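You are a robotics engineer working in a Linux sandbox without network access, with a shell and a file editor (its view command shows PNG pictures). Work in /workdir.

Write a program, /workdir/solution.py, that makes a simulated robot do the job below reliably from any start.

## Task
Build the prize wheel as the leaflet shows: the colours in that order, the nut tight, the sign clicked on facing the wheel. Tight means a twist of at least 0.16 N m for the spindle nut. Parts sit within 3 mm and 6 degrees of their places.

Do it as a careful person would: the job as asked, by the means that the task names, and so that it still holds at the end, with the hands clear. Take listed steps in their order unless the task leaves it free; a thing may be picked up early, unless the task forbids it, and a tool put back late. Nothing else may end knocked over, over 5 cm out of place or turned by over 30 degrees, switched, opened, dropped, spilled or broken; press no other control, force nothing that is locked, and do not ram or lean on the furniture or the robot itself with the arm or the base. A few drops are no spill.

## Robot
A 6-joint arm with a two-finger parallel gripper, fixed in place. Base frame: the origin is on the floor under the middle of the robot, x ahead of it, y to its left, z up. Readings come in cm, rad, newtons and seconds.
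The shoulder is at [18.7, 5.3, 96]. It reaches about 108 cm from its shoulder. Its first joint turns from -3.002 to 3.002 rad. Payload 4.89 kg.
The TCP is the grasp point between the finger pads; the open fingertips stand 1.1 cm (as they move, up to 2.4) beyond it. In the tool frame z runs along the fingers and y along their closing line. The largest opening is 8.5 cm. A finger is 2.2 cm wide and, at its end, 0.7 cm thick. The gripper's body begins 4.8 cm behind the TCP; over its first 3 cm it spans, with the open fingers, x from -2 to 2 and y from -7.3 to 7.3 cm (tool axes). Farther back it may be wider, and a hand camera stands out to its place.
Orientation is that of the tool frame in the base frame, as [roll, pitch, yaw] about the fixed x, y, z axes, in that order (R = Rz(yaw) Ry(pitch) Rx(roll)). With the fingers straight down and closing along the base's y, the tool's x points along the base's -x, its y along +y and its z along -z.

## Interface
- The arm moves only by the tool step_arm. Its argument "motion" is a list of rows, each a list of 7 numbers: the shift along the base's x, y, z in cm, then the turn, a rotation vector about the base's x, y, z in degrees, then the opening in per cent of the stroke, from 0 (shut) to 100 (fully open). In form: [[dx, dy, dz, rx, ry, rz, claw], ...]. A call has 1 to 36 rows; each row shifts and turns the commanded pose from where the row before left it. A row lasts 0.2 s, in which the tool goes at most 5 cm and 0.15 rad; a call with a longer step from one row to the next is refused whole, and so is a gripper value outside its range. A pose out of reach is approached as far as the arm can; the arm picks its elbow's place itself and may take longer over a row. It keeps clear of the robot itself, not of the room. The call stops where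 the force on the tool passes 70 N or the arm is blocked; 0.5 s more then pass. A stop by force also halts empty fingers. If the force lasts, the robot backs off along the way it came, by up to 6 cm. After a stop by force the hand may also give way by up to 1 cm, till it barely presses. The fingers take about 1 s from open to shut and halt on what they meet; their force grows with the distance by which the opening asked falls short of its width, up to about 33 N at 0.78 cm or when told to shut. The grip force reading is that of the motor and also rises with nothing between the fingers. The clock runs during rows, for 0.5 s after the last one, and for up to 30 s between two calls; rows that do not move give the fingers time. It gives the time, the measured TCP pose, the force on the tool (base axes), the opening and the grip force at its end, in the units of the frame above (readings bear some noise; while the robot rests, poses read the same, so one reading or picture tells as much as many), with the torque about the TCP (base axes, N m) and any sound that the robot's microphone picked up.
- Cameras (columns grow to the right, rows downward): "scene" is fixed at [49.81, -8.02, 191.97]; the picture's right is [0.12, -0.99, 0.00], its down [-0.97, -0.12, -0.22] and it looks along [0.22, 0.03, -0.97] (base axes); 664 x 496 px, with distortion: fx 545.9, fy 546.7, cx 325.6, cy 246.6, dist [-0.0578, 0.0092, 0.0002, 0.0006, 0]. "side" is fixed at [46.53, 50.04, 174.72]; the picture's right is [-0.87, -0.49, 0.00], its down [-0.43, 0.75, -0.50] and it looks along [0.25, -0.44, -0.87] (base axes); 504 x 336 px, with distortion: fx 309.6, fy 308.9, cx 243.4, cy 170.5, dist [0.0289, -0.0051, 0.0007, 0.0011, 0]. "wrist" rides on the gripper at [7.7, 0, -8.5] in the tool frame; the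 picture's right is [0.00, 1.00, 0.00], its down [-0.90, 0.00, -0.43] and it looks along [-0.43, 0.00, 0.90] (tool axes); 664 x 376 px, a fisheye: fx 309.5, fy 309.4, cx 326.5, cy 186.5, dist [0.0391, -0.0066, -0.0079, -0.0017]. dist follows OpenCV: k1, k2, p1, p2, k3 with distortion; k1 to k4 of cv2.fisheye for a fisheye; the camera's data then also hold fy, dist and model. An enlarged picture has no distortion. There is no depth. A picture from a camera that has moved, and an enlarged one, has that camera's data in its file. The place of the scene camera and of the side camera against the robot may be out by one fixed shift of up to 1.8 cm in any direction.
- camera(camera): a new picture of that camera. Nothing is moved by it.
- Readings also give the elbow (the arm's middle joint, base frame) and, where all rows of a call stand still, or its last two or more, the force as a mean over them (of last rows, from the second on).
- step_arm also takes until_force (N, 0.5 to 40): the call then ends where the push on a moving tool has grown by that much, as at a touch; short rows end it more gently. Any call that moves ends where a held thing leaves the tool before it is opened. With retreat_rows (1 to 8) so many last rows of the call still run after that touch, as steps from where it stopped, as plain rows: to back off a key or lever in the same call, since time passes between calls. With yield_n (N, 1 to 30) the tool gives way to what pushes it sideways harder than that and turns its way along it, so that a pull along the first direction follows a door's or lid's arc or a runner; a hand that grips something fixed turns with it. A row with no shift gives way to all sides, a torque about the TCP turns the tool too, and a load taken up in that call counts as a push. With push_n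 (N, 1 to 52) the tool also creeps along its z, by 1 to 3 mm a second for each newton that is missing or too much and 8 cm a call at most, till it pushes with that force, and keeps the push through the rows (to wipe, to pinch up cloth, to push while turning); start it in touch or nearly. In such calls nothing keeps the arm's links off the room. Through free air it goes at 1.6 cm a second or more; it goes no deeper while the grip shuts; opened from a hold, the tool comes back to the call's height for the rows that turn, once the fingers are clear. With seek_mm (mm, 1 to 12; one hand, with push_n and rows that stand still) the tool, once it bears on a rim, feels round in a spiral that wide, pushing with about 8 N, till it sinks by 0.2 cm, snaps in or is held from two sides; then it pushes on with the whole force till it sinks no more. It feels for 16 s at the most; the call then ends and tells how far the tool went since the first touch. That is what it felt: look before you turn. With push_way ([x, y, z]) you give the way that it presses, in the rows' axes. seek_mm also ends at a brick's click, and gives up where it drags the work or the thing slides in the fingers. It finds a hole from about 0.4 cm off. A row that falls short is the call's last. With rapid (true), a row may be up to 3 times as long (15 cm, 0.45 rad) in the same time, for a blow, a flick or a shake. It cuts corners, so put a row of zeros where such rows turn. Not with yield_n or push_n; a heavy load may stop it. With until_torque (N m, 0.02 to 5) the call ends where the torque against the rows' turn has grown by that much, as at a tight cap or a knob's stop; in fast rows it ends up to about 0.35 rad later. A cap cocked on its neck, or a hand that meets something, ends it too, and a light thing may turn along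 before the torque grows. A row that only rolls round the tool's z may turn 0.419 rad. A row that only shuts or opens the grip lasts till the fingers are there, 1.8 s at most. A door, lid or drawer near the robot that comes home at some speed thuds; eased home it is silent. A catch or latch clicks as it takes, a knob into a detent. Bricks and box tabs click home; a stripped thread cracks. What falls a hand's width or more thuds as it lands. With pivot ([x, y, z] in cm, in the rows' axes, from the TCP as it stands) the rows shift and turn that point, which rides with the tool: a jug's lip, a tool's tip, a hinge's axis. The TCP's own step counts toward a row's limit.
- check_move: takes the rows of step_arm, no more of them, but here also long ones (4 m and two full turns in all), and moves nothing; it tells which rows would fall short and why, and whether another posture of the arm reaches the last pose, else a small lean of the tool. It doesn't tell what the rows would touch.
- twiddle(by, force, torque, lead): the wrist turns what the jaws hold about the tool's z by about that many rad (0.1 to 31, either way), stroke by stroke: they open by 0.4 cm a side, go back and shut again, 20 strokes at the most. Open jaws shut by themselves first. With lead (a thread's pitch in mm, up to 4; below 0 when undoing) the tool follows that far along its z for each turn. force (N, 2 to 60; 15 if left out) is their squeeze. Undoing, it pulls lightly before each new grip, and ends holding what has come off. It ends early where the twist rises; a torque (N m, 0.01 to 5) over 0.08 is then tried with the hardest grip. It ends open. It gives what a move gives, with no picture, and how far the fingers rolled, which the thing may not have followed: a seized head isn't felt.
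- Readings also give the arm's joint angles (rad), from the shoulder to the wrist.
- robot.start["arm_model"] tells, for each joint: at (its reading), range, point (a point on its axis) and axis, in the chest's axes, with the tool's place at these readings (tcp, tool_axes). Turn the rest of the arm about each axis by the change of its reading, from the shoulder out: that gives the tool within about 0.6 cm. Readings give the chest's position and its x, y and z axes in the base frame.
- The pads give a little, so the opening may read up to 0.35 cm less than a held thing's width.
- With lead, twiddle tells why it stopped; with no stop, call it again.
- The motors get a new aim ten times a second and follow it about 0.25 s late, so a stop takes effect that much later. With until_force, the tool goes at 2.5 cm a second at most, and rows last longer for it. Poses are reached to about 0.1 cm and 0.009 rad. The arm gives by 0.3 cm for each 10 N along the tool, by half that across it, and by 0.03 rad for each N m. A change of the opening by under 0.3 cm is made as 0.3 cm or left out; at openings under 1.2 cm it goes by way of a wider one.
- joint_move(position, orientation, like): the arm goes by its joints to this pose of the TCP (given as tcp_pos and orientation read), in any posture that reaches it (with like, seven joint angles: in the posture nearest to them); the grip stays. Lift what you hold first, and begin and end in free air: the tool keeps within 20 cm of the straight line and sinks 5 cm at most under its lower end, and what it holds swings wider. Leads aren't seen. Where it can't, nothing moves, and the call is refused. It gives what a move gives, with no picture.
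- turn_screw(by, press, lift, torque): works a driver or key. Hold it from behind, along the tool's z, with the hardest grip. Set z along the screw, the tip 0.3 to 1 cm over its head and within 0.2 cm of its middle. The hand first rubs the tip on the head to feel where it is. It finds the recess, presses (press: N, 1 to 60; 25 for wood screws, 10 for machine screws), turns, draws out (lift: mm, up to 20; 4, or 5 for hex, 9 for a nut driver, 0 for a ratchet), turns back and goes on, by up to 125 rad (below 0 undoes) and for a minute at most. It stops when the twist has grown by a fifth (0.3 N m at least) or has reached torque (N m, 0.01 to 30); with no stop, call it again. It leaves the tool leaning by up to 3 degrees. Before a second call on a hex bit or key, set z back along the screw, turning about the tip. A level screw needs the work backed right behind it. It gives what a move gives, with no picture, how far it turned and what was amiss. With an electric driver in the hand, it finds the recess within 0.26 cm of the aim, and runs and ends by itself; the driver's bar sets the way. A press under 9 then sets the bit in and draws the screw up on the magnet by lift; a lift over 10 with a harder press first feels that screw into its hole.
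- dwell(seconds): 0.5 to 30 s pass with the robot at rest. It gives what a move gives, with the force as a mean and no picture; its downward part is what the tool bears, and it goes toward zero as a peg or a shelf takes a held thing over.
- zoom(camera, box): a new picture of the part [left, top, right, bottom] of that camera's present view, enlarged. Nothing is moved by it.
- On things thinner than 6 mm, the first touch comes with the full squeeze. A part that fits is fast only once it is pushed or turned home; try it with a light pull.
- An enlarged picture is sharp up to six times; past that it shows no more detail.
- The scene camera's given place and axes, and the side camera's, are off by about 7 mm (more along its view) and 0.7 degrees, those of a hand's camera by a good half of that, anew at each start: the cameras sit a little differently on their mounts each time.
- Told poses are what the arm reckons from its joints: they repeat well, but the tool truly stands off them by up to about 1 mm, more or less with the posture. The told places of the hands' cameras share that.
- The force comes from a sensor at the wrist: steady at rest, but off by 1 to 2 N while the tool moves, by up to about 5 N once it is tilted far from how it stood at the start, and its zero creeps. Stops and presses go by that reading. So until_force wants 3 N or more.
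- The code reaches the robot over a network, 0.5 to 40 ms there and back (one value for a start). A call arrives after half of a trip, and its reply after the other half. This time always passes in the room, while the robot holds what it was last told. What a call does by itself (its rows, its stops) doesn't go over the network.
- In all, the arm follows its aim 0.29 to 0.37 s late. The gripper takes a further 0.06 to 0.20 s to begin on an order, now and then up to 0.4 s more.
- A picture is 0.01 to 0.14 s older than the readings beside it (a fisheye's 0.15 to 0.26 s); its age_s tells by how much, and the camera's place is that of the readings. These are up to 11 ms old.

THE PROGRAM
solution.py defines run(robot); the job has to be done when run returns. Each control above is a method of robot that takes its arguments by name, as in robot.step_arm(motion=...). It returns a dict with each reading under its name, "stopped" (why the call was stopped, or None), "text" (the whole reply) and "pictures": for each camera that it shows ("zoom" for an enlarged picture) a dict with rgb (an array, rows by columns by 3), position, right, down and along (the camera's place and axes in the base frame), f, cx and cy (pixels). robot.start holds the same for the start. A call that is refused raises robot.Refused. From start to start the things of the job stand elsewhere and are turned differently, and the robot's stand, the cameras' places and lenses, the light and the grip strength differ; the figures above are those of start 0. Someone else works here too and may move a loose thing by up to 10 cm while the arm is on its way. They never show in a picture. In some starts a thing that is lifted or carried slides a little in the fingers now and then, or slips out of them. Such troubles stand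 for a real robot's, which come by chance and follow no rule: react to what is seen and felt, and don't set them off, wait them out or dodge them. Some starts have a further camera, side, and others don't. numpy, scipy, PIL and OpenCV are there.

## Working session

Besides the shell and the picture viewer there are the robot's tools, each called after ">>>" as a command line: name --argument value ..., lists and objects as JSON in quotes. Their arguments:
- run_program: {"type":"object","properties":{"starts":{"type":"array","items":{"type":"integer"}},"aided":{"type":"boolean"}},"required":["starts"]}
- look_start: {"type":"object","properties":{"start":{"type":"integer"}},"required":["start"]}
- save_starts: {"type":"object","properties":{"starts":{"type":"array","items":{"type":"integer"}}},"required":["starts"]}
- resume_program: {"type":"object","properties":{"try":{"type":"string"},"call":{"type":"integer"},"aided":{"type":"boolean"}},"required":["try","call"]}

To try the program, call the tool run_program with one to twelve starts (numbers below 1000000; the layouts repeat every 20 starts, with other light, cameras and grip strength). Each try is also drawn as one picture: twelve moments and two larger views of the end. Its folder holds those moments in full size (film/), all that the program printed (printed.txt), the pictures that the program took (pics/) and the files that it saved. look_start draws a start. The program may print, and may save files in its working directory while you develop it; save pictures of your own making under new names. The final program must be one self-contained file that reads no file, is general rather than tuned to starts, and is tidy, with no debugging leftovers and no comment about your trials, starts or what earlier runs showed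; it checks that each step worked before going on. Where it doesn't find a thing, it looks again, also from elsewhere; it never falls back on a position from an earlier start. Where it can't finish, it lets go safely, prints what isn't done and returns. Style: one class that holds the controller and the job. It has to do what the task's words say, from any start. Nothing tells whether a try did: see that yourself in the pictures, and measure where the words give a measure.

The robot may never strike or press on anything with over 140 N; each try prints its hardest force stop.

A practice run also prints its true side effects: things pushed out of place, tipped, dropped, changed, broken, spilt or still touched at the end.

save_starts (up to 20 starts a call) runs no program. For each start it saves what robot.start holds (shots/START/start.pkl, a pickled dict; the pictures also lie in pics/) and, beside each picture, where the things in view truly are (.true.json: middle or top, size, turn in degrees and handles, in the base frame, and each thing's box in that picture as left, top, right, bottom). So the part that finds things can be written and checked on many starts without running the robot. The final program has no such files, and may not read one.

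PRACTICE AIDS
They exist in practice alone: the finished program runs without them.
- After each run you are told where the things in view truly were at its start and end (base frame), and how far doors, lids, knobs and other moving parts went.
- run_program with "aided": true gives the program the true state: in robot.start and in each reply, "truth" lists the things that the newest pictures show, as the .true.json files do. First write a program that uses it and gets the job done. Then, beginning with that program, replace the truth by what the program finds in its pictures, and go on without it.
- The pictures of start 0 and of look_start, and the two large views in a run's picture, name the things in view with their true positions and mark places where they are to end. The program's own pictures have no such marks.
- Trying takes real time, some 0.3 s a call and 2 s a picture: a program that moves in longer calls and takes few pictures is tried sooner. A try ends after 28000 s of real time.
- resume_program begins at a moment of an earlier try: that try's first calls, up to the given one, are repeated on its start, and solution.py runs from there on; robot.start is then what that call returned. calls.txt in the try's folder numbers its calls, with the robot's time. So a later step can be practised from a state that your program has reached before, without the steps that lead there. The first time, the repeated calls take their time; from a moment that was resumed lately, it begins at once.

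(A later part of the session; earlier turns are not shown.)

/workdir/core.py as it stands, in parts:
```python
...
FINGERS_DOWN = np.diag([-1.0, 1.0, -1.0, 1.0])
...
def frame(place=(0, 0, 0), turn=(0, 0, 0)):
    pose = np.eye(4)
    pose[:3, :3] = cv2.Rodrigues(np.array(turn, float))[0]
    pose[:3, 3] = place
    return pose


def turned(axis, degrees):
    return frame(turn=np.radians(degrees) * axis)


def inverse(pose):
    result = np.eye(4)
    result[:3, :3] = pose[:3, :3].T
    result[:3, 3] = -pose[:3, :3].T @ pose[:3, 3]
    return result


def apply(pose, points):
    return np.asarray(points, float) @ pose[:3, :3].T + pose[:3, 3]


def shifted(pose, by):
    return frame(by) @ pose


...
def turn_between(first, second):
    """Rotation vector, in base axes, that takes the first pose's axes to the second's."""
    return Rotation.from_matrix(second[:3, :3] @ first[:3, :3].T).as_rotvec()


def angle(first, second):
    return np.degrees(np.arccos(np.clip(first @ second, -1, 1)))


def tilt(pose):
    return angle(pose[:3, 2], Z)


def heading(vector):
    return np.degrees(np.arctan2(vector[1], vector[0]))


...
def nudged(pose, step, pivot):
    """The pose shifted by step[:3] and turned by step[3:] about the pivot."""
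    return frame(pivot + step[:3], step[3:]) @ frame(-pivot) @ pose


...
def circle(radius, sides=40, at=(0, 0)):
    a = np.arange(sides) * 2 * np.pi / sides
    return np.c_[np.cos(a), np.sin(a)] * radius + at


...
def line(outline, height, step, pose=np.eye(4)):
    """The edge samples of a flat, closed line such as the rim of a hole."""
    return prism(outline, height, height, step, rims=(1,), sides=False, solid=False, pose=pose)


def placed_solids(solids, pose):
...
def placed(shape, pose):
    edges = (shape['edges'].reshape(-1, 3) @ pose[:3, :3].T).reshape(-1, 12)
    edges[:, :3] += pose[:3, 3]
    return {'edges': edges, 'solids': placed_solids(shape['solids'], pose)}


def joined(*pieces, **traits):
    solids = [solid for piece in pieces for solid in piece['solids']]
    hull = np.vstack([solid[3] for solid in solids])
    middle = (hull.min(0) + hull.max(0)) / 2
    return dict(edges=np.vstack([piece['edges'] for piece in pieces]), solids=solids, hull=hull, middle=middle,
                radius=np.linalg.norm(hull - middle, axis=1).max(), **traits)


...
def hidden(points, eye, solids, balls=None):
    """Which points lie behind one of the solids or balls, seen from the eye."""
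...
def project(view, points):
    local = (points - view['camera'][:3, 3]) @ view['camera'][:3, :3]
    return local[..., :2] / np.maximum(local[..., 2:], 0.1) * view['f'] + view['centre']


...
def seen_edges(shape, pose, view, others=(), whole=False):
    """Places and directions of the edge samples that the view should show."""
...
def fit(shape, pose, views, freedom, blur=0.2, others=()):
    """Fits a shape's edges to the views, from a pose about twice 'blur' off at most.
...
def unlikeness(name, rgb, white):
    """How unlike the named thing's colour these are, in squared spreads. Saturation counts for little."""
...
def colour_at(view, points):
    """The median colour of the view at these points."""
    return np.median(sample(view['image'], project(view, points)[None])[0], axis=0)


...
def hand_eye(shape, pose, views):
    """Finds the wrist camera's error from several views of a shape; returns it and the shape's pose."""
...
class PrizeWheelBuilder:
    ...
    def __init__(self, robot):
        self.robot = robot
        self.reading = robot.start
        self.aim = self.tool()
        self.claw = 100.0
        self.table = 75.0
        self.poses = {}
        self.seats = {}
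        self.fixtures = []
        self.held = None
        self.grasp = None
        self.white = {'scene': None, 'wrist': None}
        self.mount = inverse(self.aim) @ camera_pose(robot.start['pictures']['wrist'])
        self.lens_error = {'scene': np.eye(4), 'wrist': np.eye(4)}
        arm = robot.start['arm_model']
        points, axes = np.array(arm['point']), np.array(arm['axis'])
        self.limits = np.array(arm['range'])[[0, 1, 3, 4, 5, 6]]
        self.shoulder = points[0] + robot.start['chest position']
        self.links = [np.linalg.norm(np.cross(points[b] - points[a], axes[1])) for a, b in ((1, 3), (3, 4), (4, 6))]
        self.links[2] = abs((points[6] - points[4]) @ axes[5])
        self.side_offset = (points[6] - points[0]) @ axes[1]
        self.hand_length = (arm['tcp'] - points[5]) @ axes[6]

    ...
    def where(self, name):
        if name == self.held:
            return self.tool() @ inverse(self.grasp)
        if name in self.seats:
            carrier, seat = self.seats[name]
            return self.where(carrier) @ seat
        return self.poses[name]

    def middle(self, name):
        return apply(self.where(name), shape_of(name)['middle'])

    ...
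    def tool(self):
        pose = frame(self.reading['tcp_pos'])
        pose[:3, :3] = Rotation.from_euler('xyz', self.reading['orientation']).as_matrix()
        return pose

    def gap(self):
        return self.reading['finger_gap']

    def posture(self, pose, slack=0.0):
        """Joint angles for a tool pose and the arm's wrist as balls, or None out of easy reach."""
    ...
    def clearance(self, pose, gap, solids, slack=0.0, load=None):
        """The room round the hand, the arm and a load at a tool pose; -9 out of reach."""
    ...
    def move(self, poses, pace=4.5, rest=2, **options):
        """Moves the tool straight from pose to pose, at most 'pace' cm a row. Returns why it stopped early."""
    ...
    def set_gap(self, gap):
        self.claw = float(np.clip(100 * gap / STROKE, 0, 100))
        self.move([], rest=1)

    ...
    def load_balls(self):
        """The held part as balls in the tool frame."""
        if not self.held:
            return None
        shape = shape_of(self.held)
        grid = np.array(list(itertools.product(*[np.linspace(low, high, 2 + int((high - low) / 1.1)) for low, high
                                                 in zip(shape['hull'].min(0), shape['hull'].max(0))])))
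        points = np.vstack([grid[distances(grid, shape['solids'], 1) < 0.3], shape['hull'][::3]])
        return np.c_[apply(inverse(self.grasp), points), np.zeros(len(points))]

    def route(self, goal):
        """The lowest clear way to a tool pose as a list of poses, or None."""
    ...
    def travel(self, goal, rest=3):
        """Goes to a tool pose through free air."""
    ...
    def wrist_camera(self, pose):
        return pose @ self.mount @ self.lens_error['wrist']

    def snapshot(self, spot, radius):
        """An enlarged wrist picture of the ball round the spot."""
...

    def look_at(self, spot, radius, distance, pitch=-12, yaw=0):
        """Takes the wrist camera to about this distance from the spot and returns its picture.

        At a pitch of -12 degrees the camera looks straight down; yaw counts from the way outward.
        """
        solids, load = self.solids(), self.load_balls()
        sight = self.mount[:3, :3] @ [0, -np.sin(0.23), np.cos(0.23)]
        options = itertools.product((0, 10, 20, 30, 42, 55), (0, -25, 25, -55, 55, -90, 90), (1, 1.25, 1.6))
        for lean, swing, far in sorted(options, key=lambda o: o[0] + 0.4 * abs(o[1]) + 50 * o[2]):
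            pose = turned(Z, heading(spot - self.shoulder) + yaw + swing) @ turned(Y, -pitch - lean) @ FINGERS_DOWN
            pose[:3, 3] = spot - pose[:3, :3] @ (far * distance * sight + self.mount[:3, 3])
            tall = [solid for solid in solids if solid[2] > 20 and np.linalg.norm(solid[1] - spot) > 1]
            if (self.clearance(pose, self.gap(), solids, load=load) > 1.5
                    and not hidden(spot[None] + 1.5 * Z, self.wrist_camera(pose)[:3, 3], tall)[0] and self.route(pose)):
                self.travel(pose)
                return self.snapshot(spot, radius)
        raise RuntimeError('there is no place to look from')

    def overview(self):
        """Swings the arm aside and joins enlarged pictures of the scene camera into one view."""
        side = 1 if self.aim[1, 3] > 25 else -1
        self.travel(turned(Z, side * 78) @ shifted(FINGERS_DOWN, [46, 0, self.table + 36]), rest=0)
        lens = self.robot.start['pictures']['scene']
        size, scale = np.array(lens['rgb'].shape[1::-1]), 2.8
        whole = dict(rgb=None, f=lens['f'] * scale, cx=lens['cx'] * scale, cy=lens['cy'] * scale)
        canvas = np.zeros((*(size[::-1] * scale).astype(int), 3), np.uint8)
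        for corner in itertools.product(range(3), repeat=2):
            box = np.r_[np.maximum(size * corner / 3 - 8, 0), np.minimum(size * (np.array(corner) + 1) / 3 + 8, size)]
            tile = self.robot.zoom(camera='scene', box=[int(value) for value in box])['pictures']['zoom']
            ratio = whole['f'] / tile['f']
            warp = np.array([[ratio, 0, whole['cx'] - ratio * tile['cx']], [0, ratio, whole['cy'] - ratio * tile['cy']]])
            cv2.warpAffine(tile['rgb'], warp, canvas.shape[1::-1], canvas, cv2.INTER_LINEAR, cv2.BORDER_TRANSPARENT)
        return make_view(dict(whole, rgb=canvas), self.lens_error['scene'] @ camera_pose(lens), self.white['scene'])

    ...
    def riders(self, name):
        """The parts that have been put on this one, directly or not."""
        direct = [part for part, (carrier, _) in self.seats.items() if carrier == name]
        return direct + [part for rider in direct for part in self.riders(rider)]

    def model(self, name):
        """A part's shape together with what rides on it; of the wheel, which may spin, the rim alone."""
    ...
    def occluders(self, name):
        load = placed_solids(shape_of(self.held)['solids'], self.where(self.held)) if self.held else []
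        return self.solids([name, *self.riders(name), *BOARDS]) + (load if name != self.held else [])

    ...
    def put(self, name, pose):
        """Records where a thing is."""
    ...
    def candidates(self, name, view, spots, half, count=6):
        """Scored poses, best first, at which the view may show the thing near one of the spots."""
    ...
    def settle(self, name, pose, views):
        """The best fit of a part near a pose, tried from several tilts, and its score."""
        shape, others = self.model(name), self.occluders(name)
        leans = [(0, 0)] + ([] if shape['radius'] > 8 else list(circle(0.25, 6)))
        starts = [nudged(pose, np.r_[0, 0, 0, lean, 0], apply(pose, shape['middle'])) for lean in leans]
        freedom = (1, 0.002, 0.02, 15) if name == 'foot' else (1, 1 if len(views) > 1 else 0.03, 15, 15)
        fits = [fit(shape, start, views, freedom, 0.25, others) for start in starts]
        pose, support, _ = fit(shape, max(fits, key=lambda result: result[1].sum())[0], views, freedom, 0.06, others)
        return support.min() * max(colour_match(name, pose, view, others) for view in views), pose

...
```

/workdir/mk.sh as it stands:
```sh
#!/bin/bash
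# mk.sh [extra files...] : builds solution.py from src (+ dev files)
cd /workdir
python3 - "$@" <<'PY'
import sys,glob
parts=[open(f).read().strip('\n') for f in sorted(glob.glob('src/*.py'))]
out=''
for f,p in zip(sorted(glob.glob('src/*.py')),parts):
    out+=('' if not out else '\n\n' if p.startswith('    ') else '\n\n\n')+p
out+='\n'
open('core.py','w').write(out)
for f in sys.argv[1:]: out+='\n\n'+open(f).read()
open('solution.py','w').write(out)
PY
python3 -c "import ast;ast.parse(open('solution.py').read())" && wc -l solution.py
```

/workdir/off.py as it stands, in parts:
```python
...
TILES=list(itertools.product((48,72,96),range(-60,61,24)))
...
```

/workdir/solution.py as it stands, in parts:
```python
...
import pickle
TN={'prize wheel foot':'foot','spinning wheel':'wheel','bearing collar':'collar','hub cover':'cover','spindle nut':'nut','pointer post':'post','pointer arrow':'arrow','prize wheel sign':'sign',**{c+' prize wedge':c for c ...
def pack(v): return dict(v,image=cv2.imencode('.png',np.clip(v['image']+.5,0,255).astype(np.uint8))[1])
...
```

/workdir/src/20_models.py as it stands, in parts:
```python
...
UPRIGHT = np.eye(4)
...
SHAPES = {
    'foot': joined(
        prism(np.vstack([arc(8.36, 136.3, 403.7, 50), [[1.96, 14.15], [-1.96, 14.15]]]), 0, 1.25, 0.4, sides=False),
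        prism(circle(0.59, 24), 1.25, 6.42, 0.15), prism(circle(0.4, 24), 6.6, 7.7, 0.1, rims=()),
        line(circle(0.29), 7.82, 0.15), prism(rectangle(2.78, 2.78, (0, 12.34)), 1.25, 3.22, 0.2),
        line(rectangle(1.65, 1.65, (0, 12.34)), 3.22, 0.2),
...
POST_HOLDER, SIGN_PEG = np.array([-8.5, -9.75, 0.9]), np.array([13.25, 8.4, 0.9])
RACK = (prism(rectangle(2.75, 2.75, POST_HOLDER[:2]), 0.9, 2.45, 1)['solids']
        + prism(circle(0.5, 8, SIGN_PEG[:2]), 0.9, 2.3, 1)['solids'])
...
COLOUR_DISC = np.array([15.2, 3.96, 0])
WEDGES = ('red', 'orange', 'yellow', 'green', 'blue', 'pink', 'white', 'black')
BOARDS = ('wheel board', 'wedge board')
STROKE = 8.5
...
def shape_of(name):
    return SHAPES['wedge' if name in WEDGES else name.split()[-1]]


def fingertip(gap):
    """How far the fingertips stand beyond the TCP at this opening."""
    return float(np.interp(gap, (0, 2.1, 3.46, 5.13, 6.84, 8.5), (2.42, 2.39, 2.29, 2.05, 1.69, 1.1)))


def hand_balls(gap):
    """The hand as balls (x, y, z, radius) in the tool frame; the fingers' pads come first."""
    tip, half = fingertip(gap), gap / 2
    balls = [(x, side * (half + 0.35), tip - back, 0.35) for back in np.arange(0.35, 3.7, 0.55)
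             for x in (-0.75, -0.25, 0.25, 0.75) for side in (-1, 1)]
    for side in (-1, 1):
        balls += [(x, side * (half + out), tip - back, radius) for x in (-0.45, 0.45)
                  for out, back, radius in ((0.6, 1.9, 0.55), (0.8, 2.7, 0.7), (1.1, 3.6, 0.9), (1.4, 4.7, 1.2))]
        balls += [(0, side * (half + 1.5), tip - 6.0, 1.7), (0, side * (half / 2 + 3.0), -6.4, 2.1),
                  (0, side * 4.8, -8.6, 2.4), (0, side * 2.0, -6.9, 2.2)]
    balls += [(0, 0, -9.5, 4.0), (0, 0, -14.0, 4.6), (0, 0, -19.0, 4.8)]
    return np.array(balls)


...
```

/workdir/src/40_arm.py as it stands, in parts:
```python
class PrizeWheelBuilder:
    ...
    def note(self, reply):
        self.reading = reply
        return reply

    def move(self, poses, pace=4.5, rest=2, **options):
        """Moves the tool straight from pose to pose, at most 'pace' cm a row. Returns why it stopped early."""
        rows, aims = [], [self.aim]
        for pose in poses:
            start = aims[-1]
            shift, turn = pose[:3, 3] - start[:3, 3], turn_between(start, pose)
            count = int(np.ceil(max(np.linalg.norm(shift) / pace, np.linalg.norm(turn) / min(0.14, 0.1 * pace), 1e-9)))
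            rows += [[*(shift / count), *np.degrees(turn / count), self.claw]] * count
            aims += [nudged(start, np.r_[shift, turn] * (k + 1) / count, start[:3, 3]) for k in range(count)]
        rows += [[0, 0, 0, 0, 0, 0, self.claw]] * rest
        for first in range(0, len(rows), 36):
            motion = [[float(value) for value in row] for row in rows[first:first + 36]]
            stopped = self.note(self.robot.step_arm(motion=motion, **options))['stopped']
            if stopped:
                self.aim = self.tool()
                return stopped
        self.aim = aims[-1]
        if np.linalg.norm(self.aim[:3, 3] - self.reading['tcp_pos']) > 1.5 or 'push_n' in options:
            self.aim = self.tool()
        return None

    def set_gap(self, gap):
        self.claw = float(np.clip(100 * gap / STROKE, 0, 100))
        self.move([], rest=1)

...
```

```bash
cd /workdir
python3 - <<'EOF'
s=open('src/50_find.py').read()
s=s.replace("(1, 1 if len(views) > 1 else 0.03, 15, 15)","(1, 1 if len(views) > 1 else 0.08, 15, 15)").replace("fits = [fit(shape, start, views, freedom, 0.25, others) for start in starts]","fits = [fit(shape, start, views, freedom, 0.3, others) for start in starts]")
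s+='''
    def places_to_look(self, name):
        """Spots and ranges: where the thing was last, round there, where a new overview shows it, everywhere."""
        if name in self.poses:
            last = self.middle(name)
            yield last, 2.5
            yield last, 12
        self.poses.pop(name, None) if not self.riders(name) else None
        for _, pose in self.candidates(name, self.overview(), TILES, 12, 10)[:5]:
            yield apply(pose, shape_of(name)['middle']), 3
        for tile in TILES:
            yield np.r_[tile, self.table], 13

    def sightings(self, name):
        """Wrist pictures in which the thing has been recognised."""
        radius = shape_of(name)['radius']
        for spot, half in self.places_to_look(name):
            distance = np.clip(2.1 * (radius + half), 22, 42)
            if self.viewpoint(spot, distance) is not None:
                view = self.look_at(spot, radius + half + 0.5, distance)
                if self.recognise(name, view, spot, half):
                    yield view
        raise RuntimeError(f'the {name} is not to be found')

    def locate(self, name):
        """Finds a loose thing and measures it from two sides; returns the two pictures."""
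        shape = shape_of(name)
        for first in self.sightings(name):
            views = [first, self.look_at(self.middle(name), shape['radius'] + 2, max(19, 2.3 * shape['radius']), 18)]
            score, pose = self.settle(name, self.where(name), views)
            if score > shape.get('sure', 0.55):
                self.put(name, pose)
                return views

    def refit(self, name, views, freedom, blur=0.15):
        """Corrects a thing's pose by the views; tells whether they show it there."""
        pose, support, _ = fit(self.model(name), self.where(name), views, freedom, blur, self.occluders(name))
        if support[-1] > shape_of(name).get('sure', 0.55):
            self.put(name, pose)
            return True
        return False

    def note_best(self, name, view, spots, half=12):
        found = self.candidates(name, view, spots, half, 10)
        if found and found[0][0] > 0.4:
            self.poses[name] = found[0][1]
        return name in self.poses

    def calibrate_wrist(self):
        """Finds the wrist camera's error, its white and the table's height from views all round the wheel."""
        next(self.sightings('wheel'))
        wheel = SHAPES['wheel']
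        views = [self.look_at(self.middle('wheel'), 11.5, 27, pitch, yaw)
                 for pitch, yaw in ((-12, 0), (18, 0), (12, -75), (-25, -80), (-25, 80), (12, 75))]
        error, self.poses['wheel'] = hand_eye(wheel, self.where('wheel'), views)
        self.lens_error['wrist'] = self.lens_error['wrist'] @ error
        spots = apply(self.where('wheel'), wheel['spots'])
        self.white['wrist'] = np.median([colour_at(dict(view, camera=view['camera'] @ error), spots) for view in views], 0)
        foot = fit(SHAPES['foot'], self.where('foot'), self.locate('foot'), (1, 1, 0.02, 10), 0.3)[0]
        by_wheel = self.where('wheel')[2, 3] - 0.9
        self.table = by_wheel if abs(by_wheel - foot[2, 3]) < 0.4 else foot[2, 3]
        self.poses['foot'] = shifted(turned(Z, heading(foot[:3, 0])), np.r_[foot[:2, 3], self.table])

    def calibrate_scene(self):
        """Takes an overview and sets its camera right by the wheel and the foot."""
        view = self.overview()
        both = joined(*(placed(SHAPES[name], self.where(name)) for name in ('wheel', 'foot')))
        seen = self.candidates('wheel', view, [self.middle('wheel')], 6)[0][1]
        start = frame((seen[:3, 3] - self.where('wheel')[:3, 3]))
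        error, support, _ = fit(both, start, [view], (2, 2, 0.7, 0.7), 0.5)
        if support[0] < 0.6:
            raise RuntimeError('the scene camera could not be calibrated')
        self.lens_error['scene'] = inverse(error) @ self.lens_error['scene']
        return dict(view, camera=inverse(error) @ view['camera'])

    def read_leaflet(self, view):
        """The colours of the leaflet's view from above, clockwise from the pointer."""
        leaflet, costs = self.where('leaflet'), []
        for sector in range(8):
            turns = np.radians(90 - 45 * sector + np.array([-14, -10, 10, 14]))
            spots = [COLOUR_DISC + radius * np.r_[np.cos(turn), np.sin(turn), 0] for turn in turns for radius in (1.7, 2.1, 2.5)]
            rgb = colour_at(view, apply(leaflet, spots))
            costs.append([np.sqrt(unlikeness(colour, rgb, view['white'])) for colour in WEDGES])
        return [WEDGES[k] for k in linear_sum_assignment(costs)[1]]

    def survey(self):
        """Calibrates both cameras, reads the leaflet and notes where everything lies."""
        self.poses, view = {}, self.overview()
        if not self.note_best('wheel', view, TILES):
            raise RuntimeError('the wheel is not to be found')
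        view['white'] = self.white['scene'] = colour_at(view, apply(self.where('wheel'), SHAPES['wheel']['spots']))
        if not (self.note_best('foot', view, TILES) and self.note_best('leaflet', view, LEAFLET_TILES, 6.5)):
            raise RuntimeError('the foot or the leaflet is not to be found')
        self.calibrate_wrist()
        view = self.calibrate_scene()
        self.note_best('leaflet', view, [self.middle('leaflet')], 6.5)
        self.poses['leaflet'] = fit(SHAPES['leaflet'], self.where('leaflet'), [view], (1, 0.1, 1, 3), 0.15)[0]
        self.order = self.read_leaflet(view)
        boards = [pose for _, pose in self.candidates(BOARDS[0], view, TILES, 12)]
        for name in BOARDS:
            self.poses[name] = boards[0]
            boards = [pose for pose in boards if np.linalg.norm(pose[:3, 3] - boards[0][:3, 3]) > 23]
        boards = sorted((self.poses[name] for name in BOARDS), key=lambda pose: np.linalg.norm(pose[:3, 3] - self.middle('wheel')))
        self.poses.update(zip(BOARDS, boards))
        self.fixtures = placed_solids(RACK, boards[0])
        for name in (*WEDGES, 'sign', 'arrow', 'collar', 'cover', 'nut'):
            self.note_best(name, view, TILES)
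        self.note_best('post', view, [apply(boards[0], POST_HOLDER)], 2)
'''
open('src/50_find.py','w').write(s)
s=open('src/20_models.py').read()
s=s.replace("BOARDS = (","TILES = list(itertools.product((48, 72, 96), range(-60, 61, 24)))\nLEAFLET_TILES = list(itertools.product(range(76, 120, 12), range(-36, 37, 12)))\nBOARDS = (")
s=s.replace("""    balls += [(0, 0, -9.5, 4.0)""","""    balls += [(x, side * (half + out), tip, 0) for x in (-1.1, 1.1) for out in (0, 0.7) for side in (-1, 1)]
    balls += [(0, 0, -9.5, 4.0)""").replace("in the tool frame; the fingers' pads come first.","in the tool frame.")
s+='''

def grips(point, width, depth, turns, swings=(0, 12, 24, 36, 48, 58), rises=(0, 0.3), hold=UPRIGHT, price=0.0):
    """Ways to hold a part, as (price, tool pose in the part's frame, opening).

    The fingers come down the z of 'hold', close along its y across the point and reach 'depth' past it;
    they are turned about that z and swung about the closing line.
    """
    return [(price + abs(swing) / 25 + 2 * rise + abs(roll) / 6,
             frame(point) @ hold @ turned(Z, turn) @ frame(rise * Z) @ turned(Y, swing) @ turned(X, roll) @ FINGERS_DOWN
             @ frame((depth - fingertip(width)) * Z), width)
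            for turn in turns for swing in {*swings, *(-np.array(swings))} for rise in rises for roll in (0,)]


GRIPS = {
    'collar': grips((0, 0, 0.8), 3.2, 0.5, range(0, 360, 15)),
    'wheel': grips((0, 0, 2.2), 3.2, 0.8, range(0, 360, 15), swings=(0, 12, 24)),
    'wedge': [grip for turn in range(-180, 180, 15)
              for grip in grips((0, 7.78, 1.9), 1.19, 0.8, [90 + turn], price=abs(turn) / 200)],
    'cover': grips((0, 0, 1.0), 5.0, 0.6, range(0, 360, 15)),
    'nut': grips((0, 0, 0.95), 2.71, 0.55, range(15, 360, 30)),
    'post': grips((0, 0, 4.8), 1.56, 1.0, range(0, 360, 90), rises=(0,)),
    'arrow': grips((0, 0, 0.6), 2.42, 0.35, (90, 270)),
    'sign': (grips((0, 0, 4.6), 0.56, 1.0, (0, 180), swings=(0, 12, 24), rises=(0,))
             + grips((0, 0, 4.0), 6.95, 0.6, (90, 270), swings=range(0, 160, 10), rises=(0,), price=2)),
}
'''
open('src/20_models.py','w').write(s)
s=open('src/40_arm.py').read()
a=s.index("    def look_at"); b=s.index("    def overview")
s=s[:a]+'''    def viewpoint(self, spot, distance, pitch=-12, yaw=0):
        """A tool pose in reach that has the wrist camera at about this distance from the spot, or None.

        At a pitch of -12 degrees the camera looks straight down; yaw counts from the way outward.
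        """
        solids, load = self.solids(), self.load_balls()
        tall = [solid for solid in solids if solid[2] > 20 and solid[1][2] > self.table + 5]
        sight = self.mount[:3, :3] @ [0, -np.sin(0.23), np.cos(0.23)]
        options = itertools.product((0, 10, 20, 30, 42, 55), (0, -25, 25, -55, 55, -90, 90), (1, 1.25, 1.6))
        for lean, swing, far in sorted(options, key=lambda o: o[0] + 0.4 * abs(o[1]) + 50 * o[2]):
            pose = turned(Z, heading(spot - self.shoulder) + yaw + swing) @ turned(Y, -pitch - lean) @ FINGERS_DOWN
            pose[:3, 3] = spot - pose[:3, :3] @ (far * distance * sight + self.mount[:3, 3])
            if (self.clearance(pose, self.gap(), solids, load=load) > 1.5
                    and not hidden(spot[None] + 1.5 * Z, self.wrist_camera(pose)[:3, 3], tall)[0] and self.route(pose)):
                return pose
        return None

    def look_at(self, spot, radius, distance, pitch=-12, yaw=0):
        pose = self.viewpoint(spot, distance, pitch, yaw)
        if pose is None:
            raise RuntimeError('there is no place to look from')
        self.travel(pose)
        return self.snapshot(spot, radius)

'''+s[b:]
s=s.replace("        self.fixtures = []\n","        self.fixtures = []\n        self.order = []\n")
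open('src/40_arm.py','w').write(s)
EOF
cat > src/60_handle.py <<'EOF'
    # ------------------------------------------------------------ picking and placing

    def grip_cost(self, name, pose, grip, solids, margin):
        """What speaks against having the fingers round a part that has this pose; infinite if they can't be."""
        tool, width = pose @ grip[1], grip[2]
        opened = min(width + margin, STROKE)
        if self.clearance(tool, width, solids) < 0.08 or self.clearance(tool, opened, solids) < 0.08:
            return np.inf
        back = shifted(tool, -4 * tool[:3, 2])
        if min(self.clearance(back, opened, solids), self.clearance(shifted(tool, 5 * Z), opened, solids)) < 0.3:
            return np.inf
        room = self.clearance(shifted(tool, 0.55 * Z), min(opened + 0.3, STROKE), solids)
        joints = self.posture(tool)[0]
        return 4 * max(0.7 - room, 0) + angle(-tool[:3, 2], Z) / 40 + 0.15 * joints[5] ** 2 / np.pi

    def best_grip(self, name, pose, goals, firm):
        """The cheapest grip that can take a part from a pose to one of the goals, as (cost, grip, goal)."""
        solids, best = self.solids([name]), (np.inf, None, None)
        for grip in sorted(GRIPS['wedge' if name in WEDGES else name], key=lambda grip: grip[0]):
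            cost = grip[0] * (1 if firm else 0.2)
            if cost >= best[0] or (firm and grip[0] > 1.99):
                break
            cost += self.grip_cost(name, pose, grip, solids, 1.4)
            for goal in goals if cost < best[0] else ():
                best = min(best, (cost + self.grip_cost(name, goal, grip, solids, 0.9), grip, goal), key=lambda b: b[0])
        return best

    def plan(self, name, goals):
        """A grip and where to take the part with it: one of the goals, else a stop on the way."""
        cost, grip, goal = self.best_grip(name, self.where(name), goals, True)
        if grip is None:
            raise RuntimeError(f'there is no way to grip the {name}')
        return grip, goal

    def pick(self, name, grip, views):
        """Takes hold of a part and lifts it."""
        _, grasp, width = grip
        shape, opened = shape_of(name), min(width + 1.4, STROKE)
        self.set_gap(opened)
        tool = self.where(name) @ grasp
        self.travel(shifted(tool, -4 * tool[:3, 2]))
        if not self.refit(name, views + [self.snapshot(self.middle(name), shape['radius'] + 1)], (0.3, 0.3, 5, 5)):
            raise RuntimeError(f'the {name} has been moved')
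        tool = self.where(name) @ grasp
        if self.move([shifted(tool, -3 * tool[:3, 2]), tool], pace=0.5, until_force=6):
            self.move([shifted(self.aim, -4 * tool[:3, 2])])
            raise RuntimeError(f'the fingers met something on their way round the {name}')
        self.set_gap(0)
        if not -0.45 < self.gap() - width < 0.25:
            self.set_gap(opened)
            self.move([shifted(self.aim, -4 * tool[:3, 2])])
            raise RuntimeError(f'the fingers missed the {name}')
        self.held, self.grasp = name, grasp
        self.move([shifted(self.aim, 2.5 * Z)], pace=0.8)

    def measure_load(self):
        """Measures how the held part sits in the fingers."""
        name = self.held
        view = self.snapshot(self.middle(name), min(shape_of(name)['radius'] + 0.8, 6))
        if not self.refit(name, [view], (0.15, 0.15, 4, 4), 0.2):
            raise RuntimeError(f'the {name} does not sit in the fingers as it should')

    def release(self):
        name, self.held = self.held, None
        self.poses[name] = self.tool() @ inverse(self.grasp)
        self.set_gap(self.gap() + 1.1)
        self.move([shifted(self.aim, 4.5 * Z)], pace=1.5, rest=3)
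EOF
cat > dev.py <<'EOF'
import pickle, time
TN={'prize wheel foot':'foot','spinning wheel':'wheel','bearing collar':'collar','hub cover':'cover','spindle nut':'nut','pointer post':'post','pointer arrow':'arrow','prize wheel sign':'sign',**{c+' prize wedge':c for c in WEDGES}}
np.set_printoptions(precision=2,suppress=True,linewidth=200)
class Spy:
    def __init__(s,r): s.r=r; s.start=r.start; s.Refused=r.Refused; s.n=0; s.truth={}; s.see(r.start); s.last=r.start
    def see(s,rep):
        for t in rep.get('truth') or []:
            if t['name'] in TN: s.truth[TN[t['name']]]=t
    def __getattr__(s,k):
        def call(**a):
            rep=getattr(s.r,k)(**a); s.n+=1; s.see(rep)
            if k not in('zoom','camera','check_move'):
                o={x:y for x,y in a.items() if x!='motion'}
                if o or rep['stopped']:
                    print('   #%d'%s.n,k,o,'rows',len(a.get('motion',[])),'stop',rep['stopped'],'p',np.array(rep['tcp_pos']),'f',np.array(rep['ft_force']),'t',np.array(rep['torque']),'gap',rep['finger_gap'],'|',' '.join(l for l in rep['text'].split('\n') if not l.startswith(STD))[:300])
            return rep
        return call
STD=('clock','tcp_pos','orientation','ft_force','torque','finger_','joint','elbow','chest','truth')
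class Dev(PrizeWheelBuilder):
    def err(s,name):
        t=s.robot.truth.get(name)
        if not t or name not in s.poses: return ''
        return 'err %s tilt %.1f/%d'%(s.middle(name)-t['centre'],tilt(s.where(name)),t['tilt'])
    def shot(s,tag,name,view):
        im=np.clip(view['image'],0,255).astype(np.uint8).copy()
        if name in s.poses:
            for x,y in project(view,seen_edges(s.model(name),s.where(name),view,s.occluders(name))[0]): cv2.circle(im,(int(round(x)),int(round(y))),1,(255,0,255),-1)
        cv2.imwrite('d%03d_%s_%s.jpg'%(s.robot.n,tag,name.replace(' ','')),im[...,::-1])
    def refit(s,name,views,freedom,blur=0.15):
        before=s.where(name); sup=fit(s.model(name),before,views,freedom,blur,s.occluders(name))[1]
        ok=super().refit(name,views,freedom,blur); s.shot('refit',name,views[-1])
        print('  #%d refit'%s.robot.n,name,ok,sup,'moved',s.middle(name)-apply(before,shape_of(name)['middle']),np.degrees(turn_between(before,s.where(name))),s.err(name)); return ok
    def recognise(s,name,view,spot,half):
        ok=super().recognise(name,view,spot,half)
        if not ok or half>2.5: print('  #%d recognise'%s.robot.n,name,ok,spot,half,s.err(name)); s.shot('rec',name,view)
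        return ok
    def locate(s,name):
        v=super().locate(name); print('  #%d located'%s.robot.n,name,s.middle(name),s.err(name)); return v
    def plan(s,name,goals):
        t0=time.time(); g,goal=super().plan(name,goals)
        print('  plan',name,'price %.2f width %.2f tool tilt %.0f -> %.0f  %.1fs'%(g[0],g[2],angle(-(s.where(name)@g[1])[:3,2],Z),angle(-(goal@g[1])[:3,2],Z),time.time()-t0)); return g,goal
    def survey(s):
        super().survey(); print('#%d survey table %.2f'%(s.robot.n,s.table),s.order)
        for n in s.robot.truth:
            if n not in s.poses: print('   missing',n)
            elif np.linalg.norm(s.middle(n)-s.robot.truth[n]['centre'])>1.2: print('   ',n,s.err(n))
    def dump(s):
        pickle.dump({k:v for k,v in s.__dict__.items() if k not in('robot','reading')},open('state%03d.pkl'%s.robot.n,'wb'))
EOF
cat > e1.py <<'EOF'
def run(robot):
    b=Dev(Spy(robot)); b.survey(); b.dump()
    views=b.locate('collar')
    goals=[b.where('foot')@frame(1.25*Z)@turned(Z,a) for a in range(0,360,15)]
    grip,goal=b.plan('collar',goals); b.pick('collar',grip,views); print('gap',b.gap())
    seat=inverse(b.where('foot'))@goal
    b.travel(shifted(goal,9*Z)@b.grasp); b.measure_load()
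    b.refit('foot',[b.snapshot(b.middle('foot'),12)],(.3,.002,.02,3))
    goal=b.where('foot')@seat@b.grasp
    b.move([shifted(goal,7*Z)]); b.dump()
    b.move([shifted(goal,4.5*Z)],pace=.25,until_force=5)
    b.move([shifted(goal,-.2*Z)],pace=.5,until_force=5)
    print(b.tool()[:3,3]-goal[:3,3]); b.release()
    b.refit('collar',[b.snapshot(b.middle('collar'),4)],(.3,.3,5,5)); b.dump()
EOF
./mk.sh dev.py e1.py
```

```text
1160 solution.py
```

>>> run_program --starts '[0]' --aided true

```text
start 0: the program ran to its end; ended at 127 s after 60 calls; force stops 0; side effects: none; picture: runs/009_start0/film.png
truly, at the start (base frame, cm): prize wheel foot middle [79.9, -1.4, 78.9], turned -88.0 degrees; bearing collar middle [59.4, 31.1, 76.3], turned -130.0 degrees; spinning wheel middle [78.3, 24.7, 77.4], turned -90.0 degrees; red prize wedge middle [75.0, -41.0, 77.3], turned -96.0 degrees; white prize wedge middle [86.4, -23.0, 77.1], turned -59.0 degrees; blue prize wedge middle [65.2, -36.2, 77.3], turned -90.0 degrees; yellow prize wedge middle [85.2, -44.1, 77.3], turned -90.0 degrees; green prize wedge middle [72.0, -54.7, 76.4], turned -111.0 degrees; pink prize wedge middle [85.2, -36.2, 77.3], turned -90.0 degrees; black prize wedge middle [75.1, -24.5, 77.3], turned -148.0 degrees; orange prize wedge middle [65.2, -28.3, 77.3], turned -90.0 degrees; hub cover middle [75.4, 47.1, 76.0], turned 43.0 degrees; pointer post middle [67.0, 16.4, 80.2], turned -90.0 degrees; pointer arrow middle [68.7, -15.5, 75.6], turned 98.0 degrees; spindle nut middle [61.1, 4.3, 75.7], turned -71.0 degrees; prize wheel sign middle [99.3, 35.2, 76.0], turned 123.0 degrees
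truly, at the end (base frame, cm): prize wheel foot middle [79.9, -1.4, 78.9], turned -88.0 degrees; bearing collar middle [74.5, -3.9, 77.7], turned 126.0 degrees; spinning wheel middle [78.3, 24.7, 77.4], turned -90.0 degrees; red prize wedge middle [75.0, -41.0, 77.3], turned -96.0 degrees; white prize wedge middle [86.4, -23.0, 77.1], turned -59.0 degrees; blue prize wedge middle [65.2, -36.2, 77.3], turned -90.0 degrees; yellow prize wedge middle [85.2, -44.1, 77.3], turned -90.0 degrees; green prize wedge middle [72.0, -54.7, 76.4], turned -111.0 degrees; pink prize wedge middle [85.2, -36.2, 77.3], turned -90.0 degrees; black prize wedge middle [75.1, -24.5, 77.3], turned -148.0 degrees; orange prize wedge middle [65.2, -28.3, 77.3], turned -90.0 degrees; hub cover middle [75.4, 47.1, 76.0], turned 43.0 degrees; pointer post middle [67.0, 16.4, 80.2], turned -90.0 degrees; pointer arrow middle [68.7, -15.5, 75.6], turned 98.0 degrees; spindle nut middle [61.1, 4.3, 75.7], turned -71.0 degrees; prize wheel sign middle [99.3, 35.2, 76.0], turned 123.0 degrees
  #29 located foot [79.83 -1.42 78.86] err [-0.07 -0.02 -0.04] tilt 0.2/0
#40 survey table 74.93 ['red', 'white', 'blue', 'yellow', 'green', 'pink', 'black', 'orange']
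    yellow err [-1.09  0.65 -0.17] tilt 3.9/0
    green err [-1.01  1.04 -0.16] tilt 2.1/0
  #45 located collar [59.36 31.08 76.2 ] err [-0.04 -0.02 -0.1 ] tilt 20.9/21
  plan collar price 0.00 width 3.20 tool tilt 21 -> 0  0.2s
  #48 refit collar True [0.96 0.97 0.98] moved [-0.   -0.    0.01] [-1.   -0.06  2.48] err [-0.04 -0.03 -0.09] tilt 21.0/21
   #49 step_arm {'until_force': 6} rows 10 stop None p [58.31 30.66 78.09] f [ 0.8 -1.   1.8] t [0.11 0.22 0.02] gap 4.64 | mean force: [0.8, -1.09, 1.66]
gap 2.96
  #53 refit collar True [0.99] moved [ 0.44 -0.12 -0.22] [-0.63 -0.35 -0.73] err [-0.08  0.    0.05] tilt 0.7/1
  #54 refit foot True [0.79] moved [ 0.52  0.   -0.  ] [0.   0.   0.04] err [-0.03 -0.02 -0.12] tilt 0.0/0
   #56 step_arm {'until_force': 5} rows 12 stop stopped in row 5: the force on the tool changed by as much as was asked; the commanded pose now lies on the row's line, as far along as the tool got p [76.09 -1.87 85.65] f [-0.5 -0.5  0.8] t [ 0.05 -0.08 -0.02] gap 2.96 | stopped in row 5: the force on the tool changed by as much as was asked; the commanded pose now lies on the row's line, as far along as the tool got
   #57 step_arm {'until_force': 5} rows 16 stop stopped in row 3: the force on the tool changed by as much as was asked; the commanded pose now lies on the row's line, as far along as the tool got p [76.11 -1.86 85.64] f [-0.1 -0.2  1.1] t [ 0.04 -0.06 -0.01] gap 2.96 | stopped in row 3: the force on the tool changed by as much as was asked; the commanded pose now lies on the row's line, as far along as the tool got
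[-0.44 -0.44  6.63]
  #60 refit collar False [0.37] moved [0. 0. 0.] [0. 0. 0.] err [2.04 1.94 5.9 ] tilt 0.1/90
```

```bash
cd /workdir && python3 - <<'EOF'
s=open('src/50_find.py').read()
s=s.replace("""        foot = fit(SHAPES['foot'], self.where('foot'), self.locate('foot'), (1, 1, 0.02, 10), 0.3)[0]
""","""        views = self.locate('foot')
        foot = fit(SHAPES['foot'], self.where('foot'), views, (1, 1, 0.02, 10), 0.3)[0]
""")
open('src/50_find.py','w').write(s)
s=open('dev.py').read()
s+='''    def move(s,poses,pace=4.5,rest=2,**o):
        r=super().move(poses,pace,rest,**o); d=s.aim[:3,3]-s.tool()[:3,3]; a=np.degrees(turn_between(s.tool(),s.aim))
        if rest>=2 and (np.linalg.norm(d)>.12 or np.linalg.norm(a)>.6): print('     #%d aim-tool'%s.robot.n,d,a,len(poses),s.reading['text'][-150:].replace('\\n','/'))
        return r
'''
open('dev.py','w').write(s)
EOF
./mk.sh dev.py e1.py; cat runs/009_start0/calls.txt | cut -c1-220 | sed -n 1,60p
```

```text
1165 solution.py
1 3.3 s step_arm
2 3.3 s zoom
3 3.4 s zoom
4 3.4 s zoom
5 3.4 s zoom
6 3.5 s zoom
7 3.5 s zoom
8 3.5 s zoom
9 3.5 s zoom
10 3.6 s zoom
11 18.9 s step_arm
12 22.6 s step_arm
13 22.6 s zoom
14 24.3 s step_arm
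15 24.3 s zoom
16 26.6 s step_arm
17 26.6 s zoom
18 30.7 s step_arm
19 30.8 s zoom
20 33.7 s step_arm
21 33.7 s zoom
22 40.8 s step_arm
23 40.8 s zoom
24 43.5 s step_arm
25 43.6 s zoom
26 48.7 s step_arm
27 48.7 s zoom
28 51.4 s step_arm
29 51.4 s zoom
30 59.5 s step_arm
31 60.4 s step_arm
32 60.4 s zoom
33 60.4 s zoom
34 60.4 s zoom
35 60.5 s zoom
36 60.5 s zoom
37 60.5 s zoom
38 60.5 s zoom
39 60.6 s zoom
40 60.6 s zoom
41 98.5 s step_arm
42 101.8 s step_arm
43 101.8 s zoom
44 104.6 s step_arm
45 104.7 s zoom
46 106.7 s step_arm
47 108.6 s step_arm
48 108.6 s zoom
49 111.4 s step_arm
50 112.7 s step_arm
51 114.5 s step_arm
52 120.5 s step_arm
53 120.5 s zoom
54 120.5 s zoom
55 121.9 s step_arm
56 123.4 s step_arm
57 124.4 s step_arm
58 125.5 s step_arm
59 127.4 s step_arm
60 127.4 s zoom
```

>>> run_program --starts '[0]' --aided true

```text
start 0: the program ran to its end; ended at 129 s after 60 calls; force stops 0; side effects: none; picture: runs/010_start0/film.png
truly, at the start (base frame, cm): prize wheel foot middle [79.9, -1.4, 78.9], turned -88.0 degrees; bearing collar middle [59.4, 31.1, 76.3], turned -130.0 degrees; spinning wheel middle [78.3, 24.7, 77.4], turned -90.0 degrees; red prize wedge middle [75.0, -41.0, 77.3], turned -96.0 degrees; white prize wedge middle [86.4, -23.0, 77.1], turned -59.0 degrees; blue prize wedge middle [65.2, -36.2, 77.3], turned -90.0 degrees; yellow prize wedge middle [85.2, -44.1, 77.3], turned -90.0 degrees; green prize wedge middle [72.0, -54.7, 76.4], turned -111.0 degrees; pink prize wedge middle [85.2, -36.2, 77.3], turned -90.0 degrees; black prize wedge middle [75.1, -24.5, 77.3], turned -148.0 degrees; orange prize wedge middle [65.2, -28.3, 77.3], turned -90.0 degrees; hub cover middle [75.4, 47.1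, 76.0], turned 43.0 degrees; pointer post middle [67.0, 16.4, 80.2], turned -90.0 degrees; pointer arrow middle [68.7, -15.5, 75.6], turned 98.0 degrees; spindle nut middle [61.1, 4.3, 75.7], turned -71.0 degrees; prize wheel sign middle [99.3, 35.2, 76.0], turned 123.0 degrees
truly, at the end (base frame, cm): prize wheel foot middle [79.9, -1.4, 78.9], turned -88.0 degrees; bearing collar middle [77.0, -1.4, 77.0], turned -158.0 degrees; spinning wheel middle [78.3, 24.7, 77.4], turned -90.0 degrees; red prize wedge middle [75.0, -41.0, 77.3], turned -96.0 degrees; white prize wedge middle [86.4, -23.0, 77.1], turned -59.0 degrees; blue prize wedge middle [65.2, -36.2, 77.3], turned -90.0 degrees; yellow prize wedge middle [85.2, -44.1, 77.3], turned -90.0 degrees; green prize wedge middle [72.0, -54.7, 76.4], turned -111.0 degrees; pink prize wedge middle [85.2, -36.2, 77.3], turned -90.0 degrees; black prize wedge middle [75.1, -24.5, 77.3], turned -148.0 degrees; orange prize wedge middle [65.2, -28.3, 77.3], turned -90.0 degrees; hub cover middle [75.4, 47.1, 76.0], turned 43.0 degrees; pointer post middle [67.0, 16.4, 80.2], turned -90.0 degrees; pointer arrow middle [68.7, -15.5, 75.6], turned 98.0 degrees; spindle nut middle [61.1, 4.3, 75.7], turned -71.0 degrees; prize wheel sign middle [99.3, 35.2, 76.0], turned 123.0 degrees
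 0.13  0.14 -0.24] [-0.04  0.09 -0.09] 3 llow a turn about the tool's z of: [2.967, -2.967]/chest position: [-0.0, -0.0, 95.98]/chest axes: [[1.0, 0.0, 0.0], [0.0, 1.0, 0.0], [0.0, 0.0, 1.0]]
  #48 refit collar True [0.94 0.96 0.97] moved [-0.   -0.    0.01] [-1.95 -0.04  5.16] err [-0.04 -0.02 -0.1 ] tilt 20.9/21
   #49 step_arm {'until_force': 6} rows 10 stop None p [58.61 30.98 78.08] f [ 0.3 -1.1  0.6] t [0.14 0.09 0.04] gap 4.64 | mean force: [0.53, -0.99, 0.8]
     #49 aim-tool [ 0.1   0.11 -0.19] [-0.04 -0.05  0.14] 2 llow a turn about the tool's z of: [3.142, -2.793]/chest position: [-0.0, -0.0, 95.98]/chest axes: [[1.0, 0.0, 0.0], [0.0, 1.0, 0.0], [0.0, 0.0, 1.0]]
     #51 aim-tool [ 0.11  0.12 -0.23] [-0.14 -0.1   0.1 ] 1 llow a turn about the tool's z of: [3.142, -2.793]/chest position: [-0.0, -0.0, 95.98]/chest axes: [[1.0, 0.0, 0.0], [0.0, 1.0, 0.0], [0.0, 0.0, 1.0]]
gap 2.96
     #52 aim-tool [ 0.11  0.19 -0.21] [-0.17  0.16 -0.15] 23 llow a turn about the tool's z of: [2.967, -2.967]/chest position: [-0.0, -0.0, 95.98]/chest axes: [[1.0, 0.0, 0.0], [0.0, 1.0, 0.0], [0.0, 0.0, 1.0]]
  #53 refit collar True [0.99] moved [ 0.04 -0.02 -0.18] [-0.16 -0.4  -0.55] err [-0.04 -0.02 -0.09] tilt 0.6/1
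  #54 refit foot True [0.8] moved [-0.07  0.03  0.  ] [0.   0.01 0.02] err [-0.15  0.01 -0.12] tilt 0.0/0
     #55 aim-tool [ 0.16  0.19 -0.19] [ 0.01  0.16 -0.1 ] 1 llow a turn about the tool's z of: [2.967, -2.967]/chest position: [-0.0, -0.0, 95.98]/chest axes: [[1.0, 0.0, 0.0], [0.0, 1.0, 0.0], [0.0, 0.0, 1.0]]
   #56 step_arm {'until_force': 5} rows 12 stop stopped in row 10: the force on the tool changed by as much as was asked; the commanded pose now lies on the row's line, as far along as the tool got p [76.68 -1.63 84.31] f [-0.2 -0.4  1.4] t [ 0.02 -0.06  0.  ] gap 2.96 | stopped in row 10: the force on the tool changed by as much as was asked; the commanded pose now lies on the row's line, as far along as the tool got
   #57 step_arm {'until_force': 5} rows 14 stop stopped in row 3: the force on the tool changed by as much as was asked; the commanded pose now lies on the row's line, as far along as the tool got p [76.68 -1.63 84.31] f [ 0.1 -0.5  1.6] t [ 0.04 -0.06  0.  ] gap 2.96 | stopped in row 3: the force on the tool changed by as much as was asked; the commanded pose now lies on the row's line, as far along as the tool got
[-0.14 -0.15  5.34]
  #60 refit collar False [0.38] moved [0. 0. 0.] [0. 0. 0.] err [-0.29 -0.24  5.32] tilt 0.1/0
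```

```bash
cd /workdir && cut -c1-90 runs/010_start0/printed.txt | head -30
```

```text
     #12 aim-tool [ 0.27  0.11 -0.15] [-0.25  0.12  0.12] 48 llow a turn about the tool's 
     #14 aim-tool [ 0.22  0.16 -0.12] [-0.25  0.12  0.16] 1 llow a turn about the tool's z
     #16 aim-tool [ 0.24  0.13 -0.12] [-0.18 -0.07 -0.24] 5 llow a turn about the tool's z
     #18 aim-tool [ 0.26  0.18 -0.12] [-0.1  -0.1  -0.27] 14 llow a turn about the tool's 
     #20 aim-tool [ 0.26  0.21 -0.14] [ 0.03  0.11 -0.02] 8 llow a turn about the tool's z
     #22 aim-tool [ 0.35  0.23 -0.16] [ 0.12 -0.17  0.27] 29 llow a turn about the tool's 
     #24 aim-tool [ 0.41  0.23 -0.18] [ 0.19  0.1  -0.21] 7 llow a turn about the tool's z
     #26 aim-tool [ 0.26  0.18 -0.21] [-0.2   0.2   0.11] 17 llow a turn about the tool's 
     #28 aim-tool [ 0.29  0.21 -0.26] [-0.08  0.11  0.17] 5 llow a turn about the tool's z
  #29 located foot [79.82 -1.42 78.86] err [-0.08 -0.02 -0.04] tilt 0.1/0
#40 survey table 74.93 ['red', 'white', 'blue', 'yellow', 'green', 'pink', 'black', 'orang
     #42 aim-tool [ 0.17  0.11 -0.27] [-0.27  0.07  0.17] 45 llow a turn about the tool's 
     #44 aim-tool [ 0.07  0.14 -0.21] [-0.11 -0.21 -0.24] 5 llow a turn about the tool's z
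  #45 located collar [59.36 31.08 76.19] err [-0.04 -0.02 -0.11] tilt 20.9/21
  plan collar price 0.00 width 3.20 tool tilt 21 -> 0  0.2s
     #47 aim-tool [ 0.13  0.14 -0.24] [-0.04  0.09 -0.09] 3 llow a turn about the tool's z
  #48 refit collar True [0.94 0.96 0.97] moved [-0.   -0.    0.01] [-1.95 -0.04  5.16] err
   #49 step_arm {'until_force': 6} rows 10 stop None p [58.61 30.98 78.08] f [ 0.3 -1.1  0
     #49 aim-tool [ 0.1   0.11 -0.19] [-0.04 -0.05  0.14] 2 llow a turn about the tool's z
     #51 aim-tool [ 0.11  0.12 -0.23] [-0.14 -0.1   0.1 ] 1 llow a turn about the tool's z
gap 2.96
     #52 aim-tool [ 0.11  0.19 -0.21] [-0.17  0.16 -0.15] 23 llow a turn about the tool's 
  #53 refit collar True [0.99] moved [ 0.04 -0.02 -0.18] [-0.16 -0.4  -0.55] err [-0.04 -0
  #54 refit foot True [0.8] moved [-0.07  0.03  0.  ] [0.   0.01 0.02] err [-0.15  0.01 -0
     #55 aim-tool [ 0.16  0.19 -0.19] [ 0.01  0.16 -0.1 ] 1 llow a turn about the tool's z
   #56 step_arm {'until_force': 5} rows 12 stop stopped in row 10: the force on the tool c
   #57 step_arm {'until_force': 5} rows 14 stop stopped in row 3: the force on the tool ch
[-0.14 -0.15  5.34]
  #60 refit collar False [0.38] moved [0. 0. 0.] [0. 0. 0.] err [-0.29 -0.24  5.32] tilt 0
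```

```bash
cd /workdir && python3 - <<'EOF'
s=open('src/40_arm.py').read()
a=s.index("    def move("); b=s.index("    def set_gap")
s=s[:a]+'''    def move(self, poses, pace=4.5, rest=2, **options):
        """Moves the tool straight from pose to pose, at most 'pace' cm a row. Returns why it stopped early."""
        rows, aim = [], self.aim
        for pose in poses:
            length, turn = np.linalg.norm(pose[:3, 3] - aim[:3, 3]), np.linalg.norm(turn_between(aim, pose))
            for left in range(int(np.ceil(max(length / pace, turn / min(0.14, 0.1 * pace), 1e-9))), 0, -1):
                row = np.round(np.r_[pose[:3, 3] - aim[:3, 3], np.degrees(turn_between(aim, pose))] / left, 2)
                aim = nudged(aim, np.r_[row[:3], np.radians(row[3:])], aim[:3, 3])
                rows.append([*row.tolist(), self.claw])
        rows += [[0, 0, 0, 0, 0, 0, self.claw]] * rest
        for first in range(0, len(rows), 36):
            stopped = self.note(self.robot.step_arm(motion=rows[first:first + 36], **options))['stopped']
            if stopped:
                self.aim = self.tool()
                return stopped
        self.aim = aim
        if np.linalg.norm(aim[:3, 3] - self.reading['tcp_pos']) > 1.5 or 'push_n' in options:
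            self.aim = self.tool()
        return None

'''+s[b:]
open('src/40_arm.py','w').write(s)
s=open('dev.py').read()
s=s.replace(",len(poses),s.reading['text'][-150:].replace('\\n','/'))",",len(poses))")
s=s.replace("'stop',rep['stopped'],","'STOP' if rep['stopped'] else '',").replace("if not l.startswith(STD))[:300])","if not l.startswith(STD)).replace('the force on the tool changed by as much as was asked; the commanded pose now lies on the row\\'s line, as far along as the tool got','force')[:300])")
open('dev.py','w').write(s)
EOF
./mk.sh dev.py e1.py
```

```text
1164 solution.py
```

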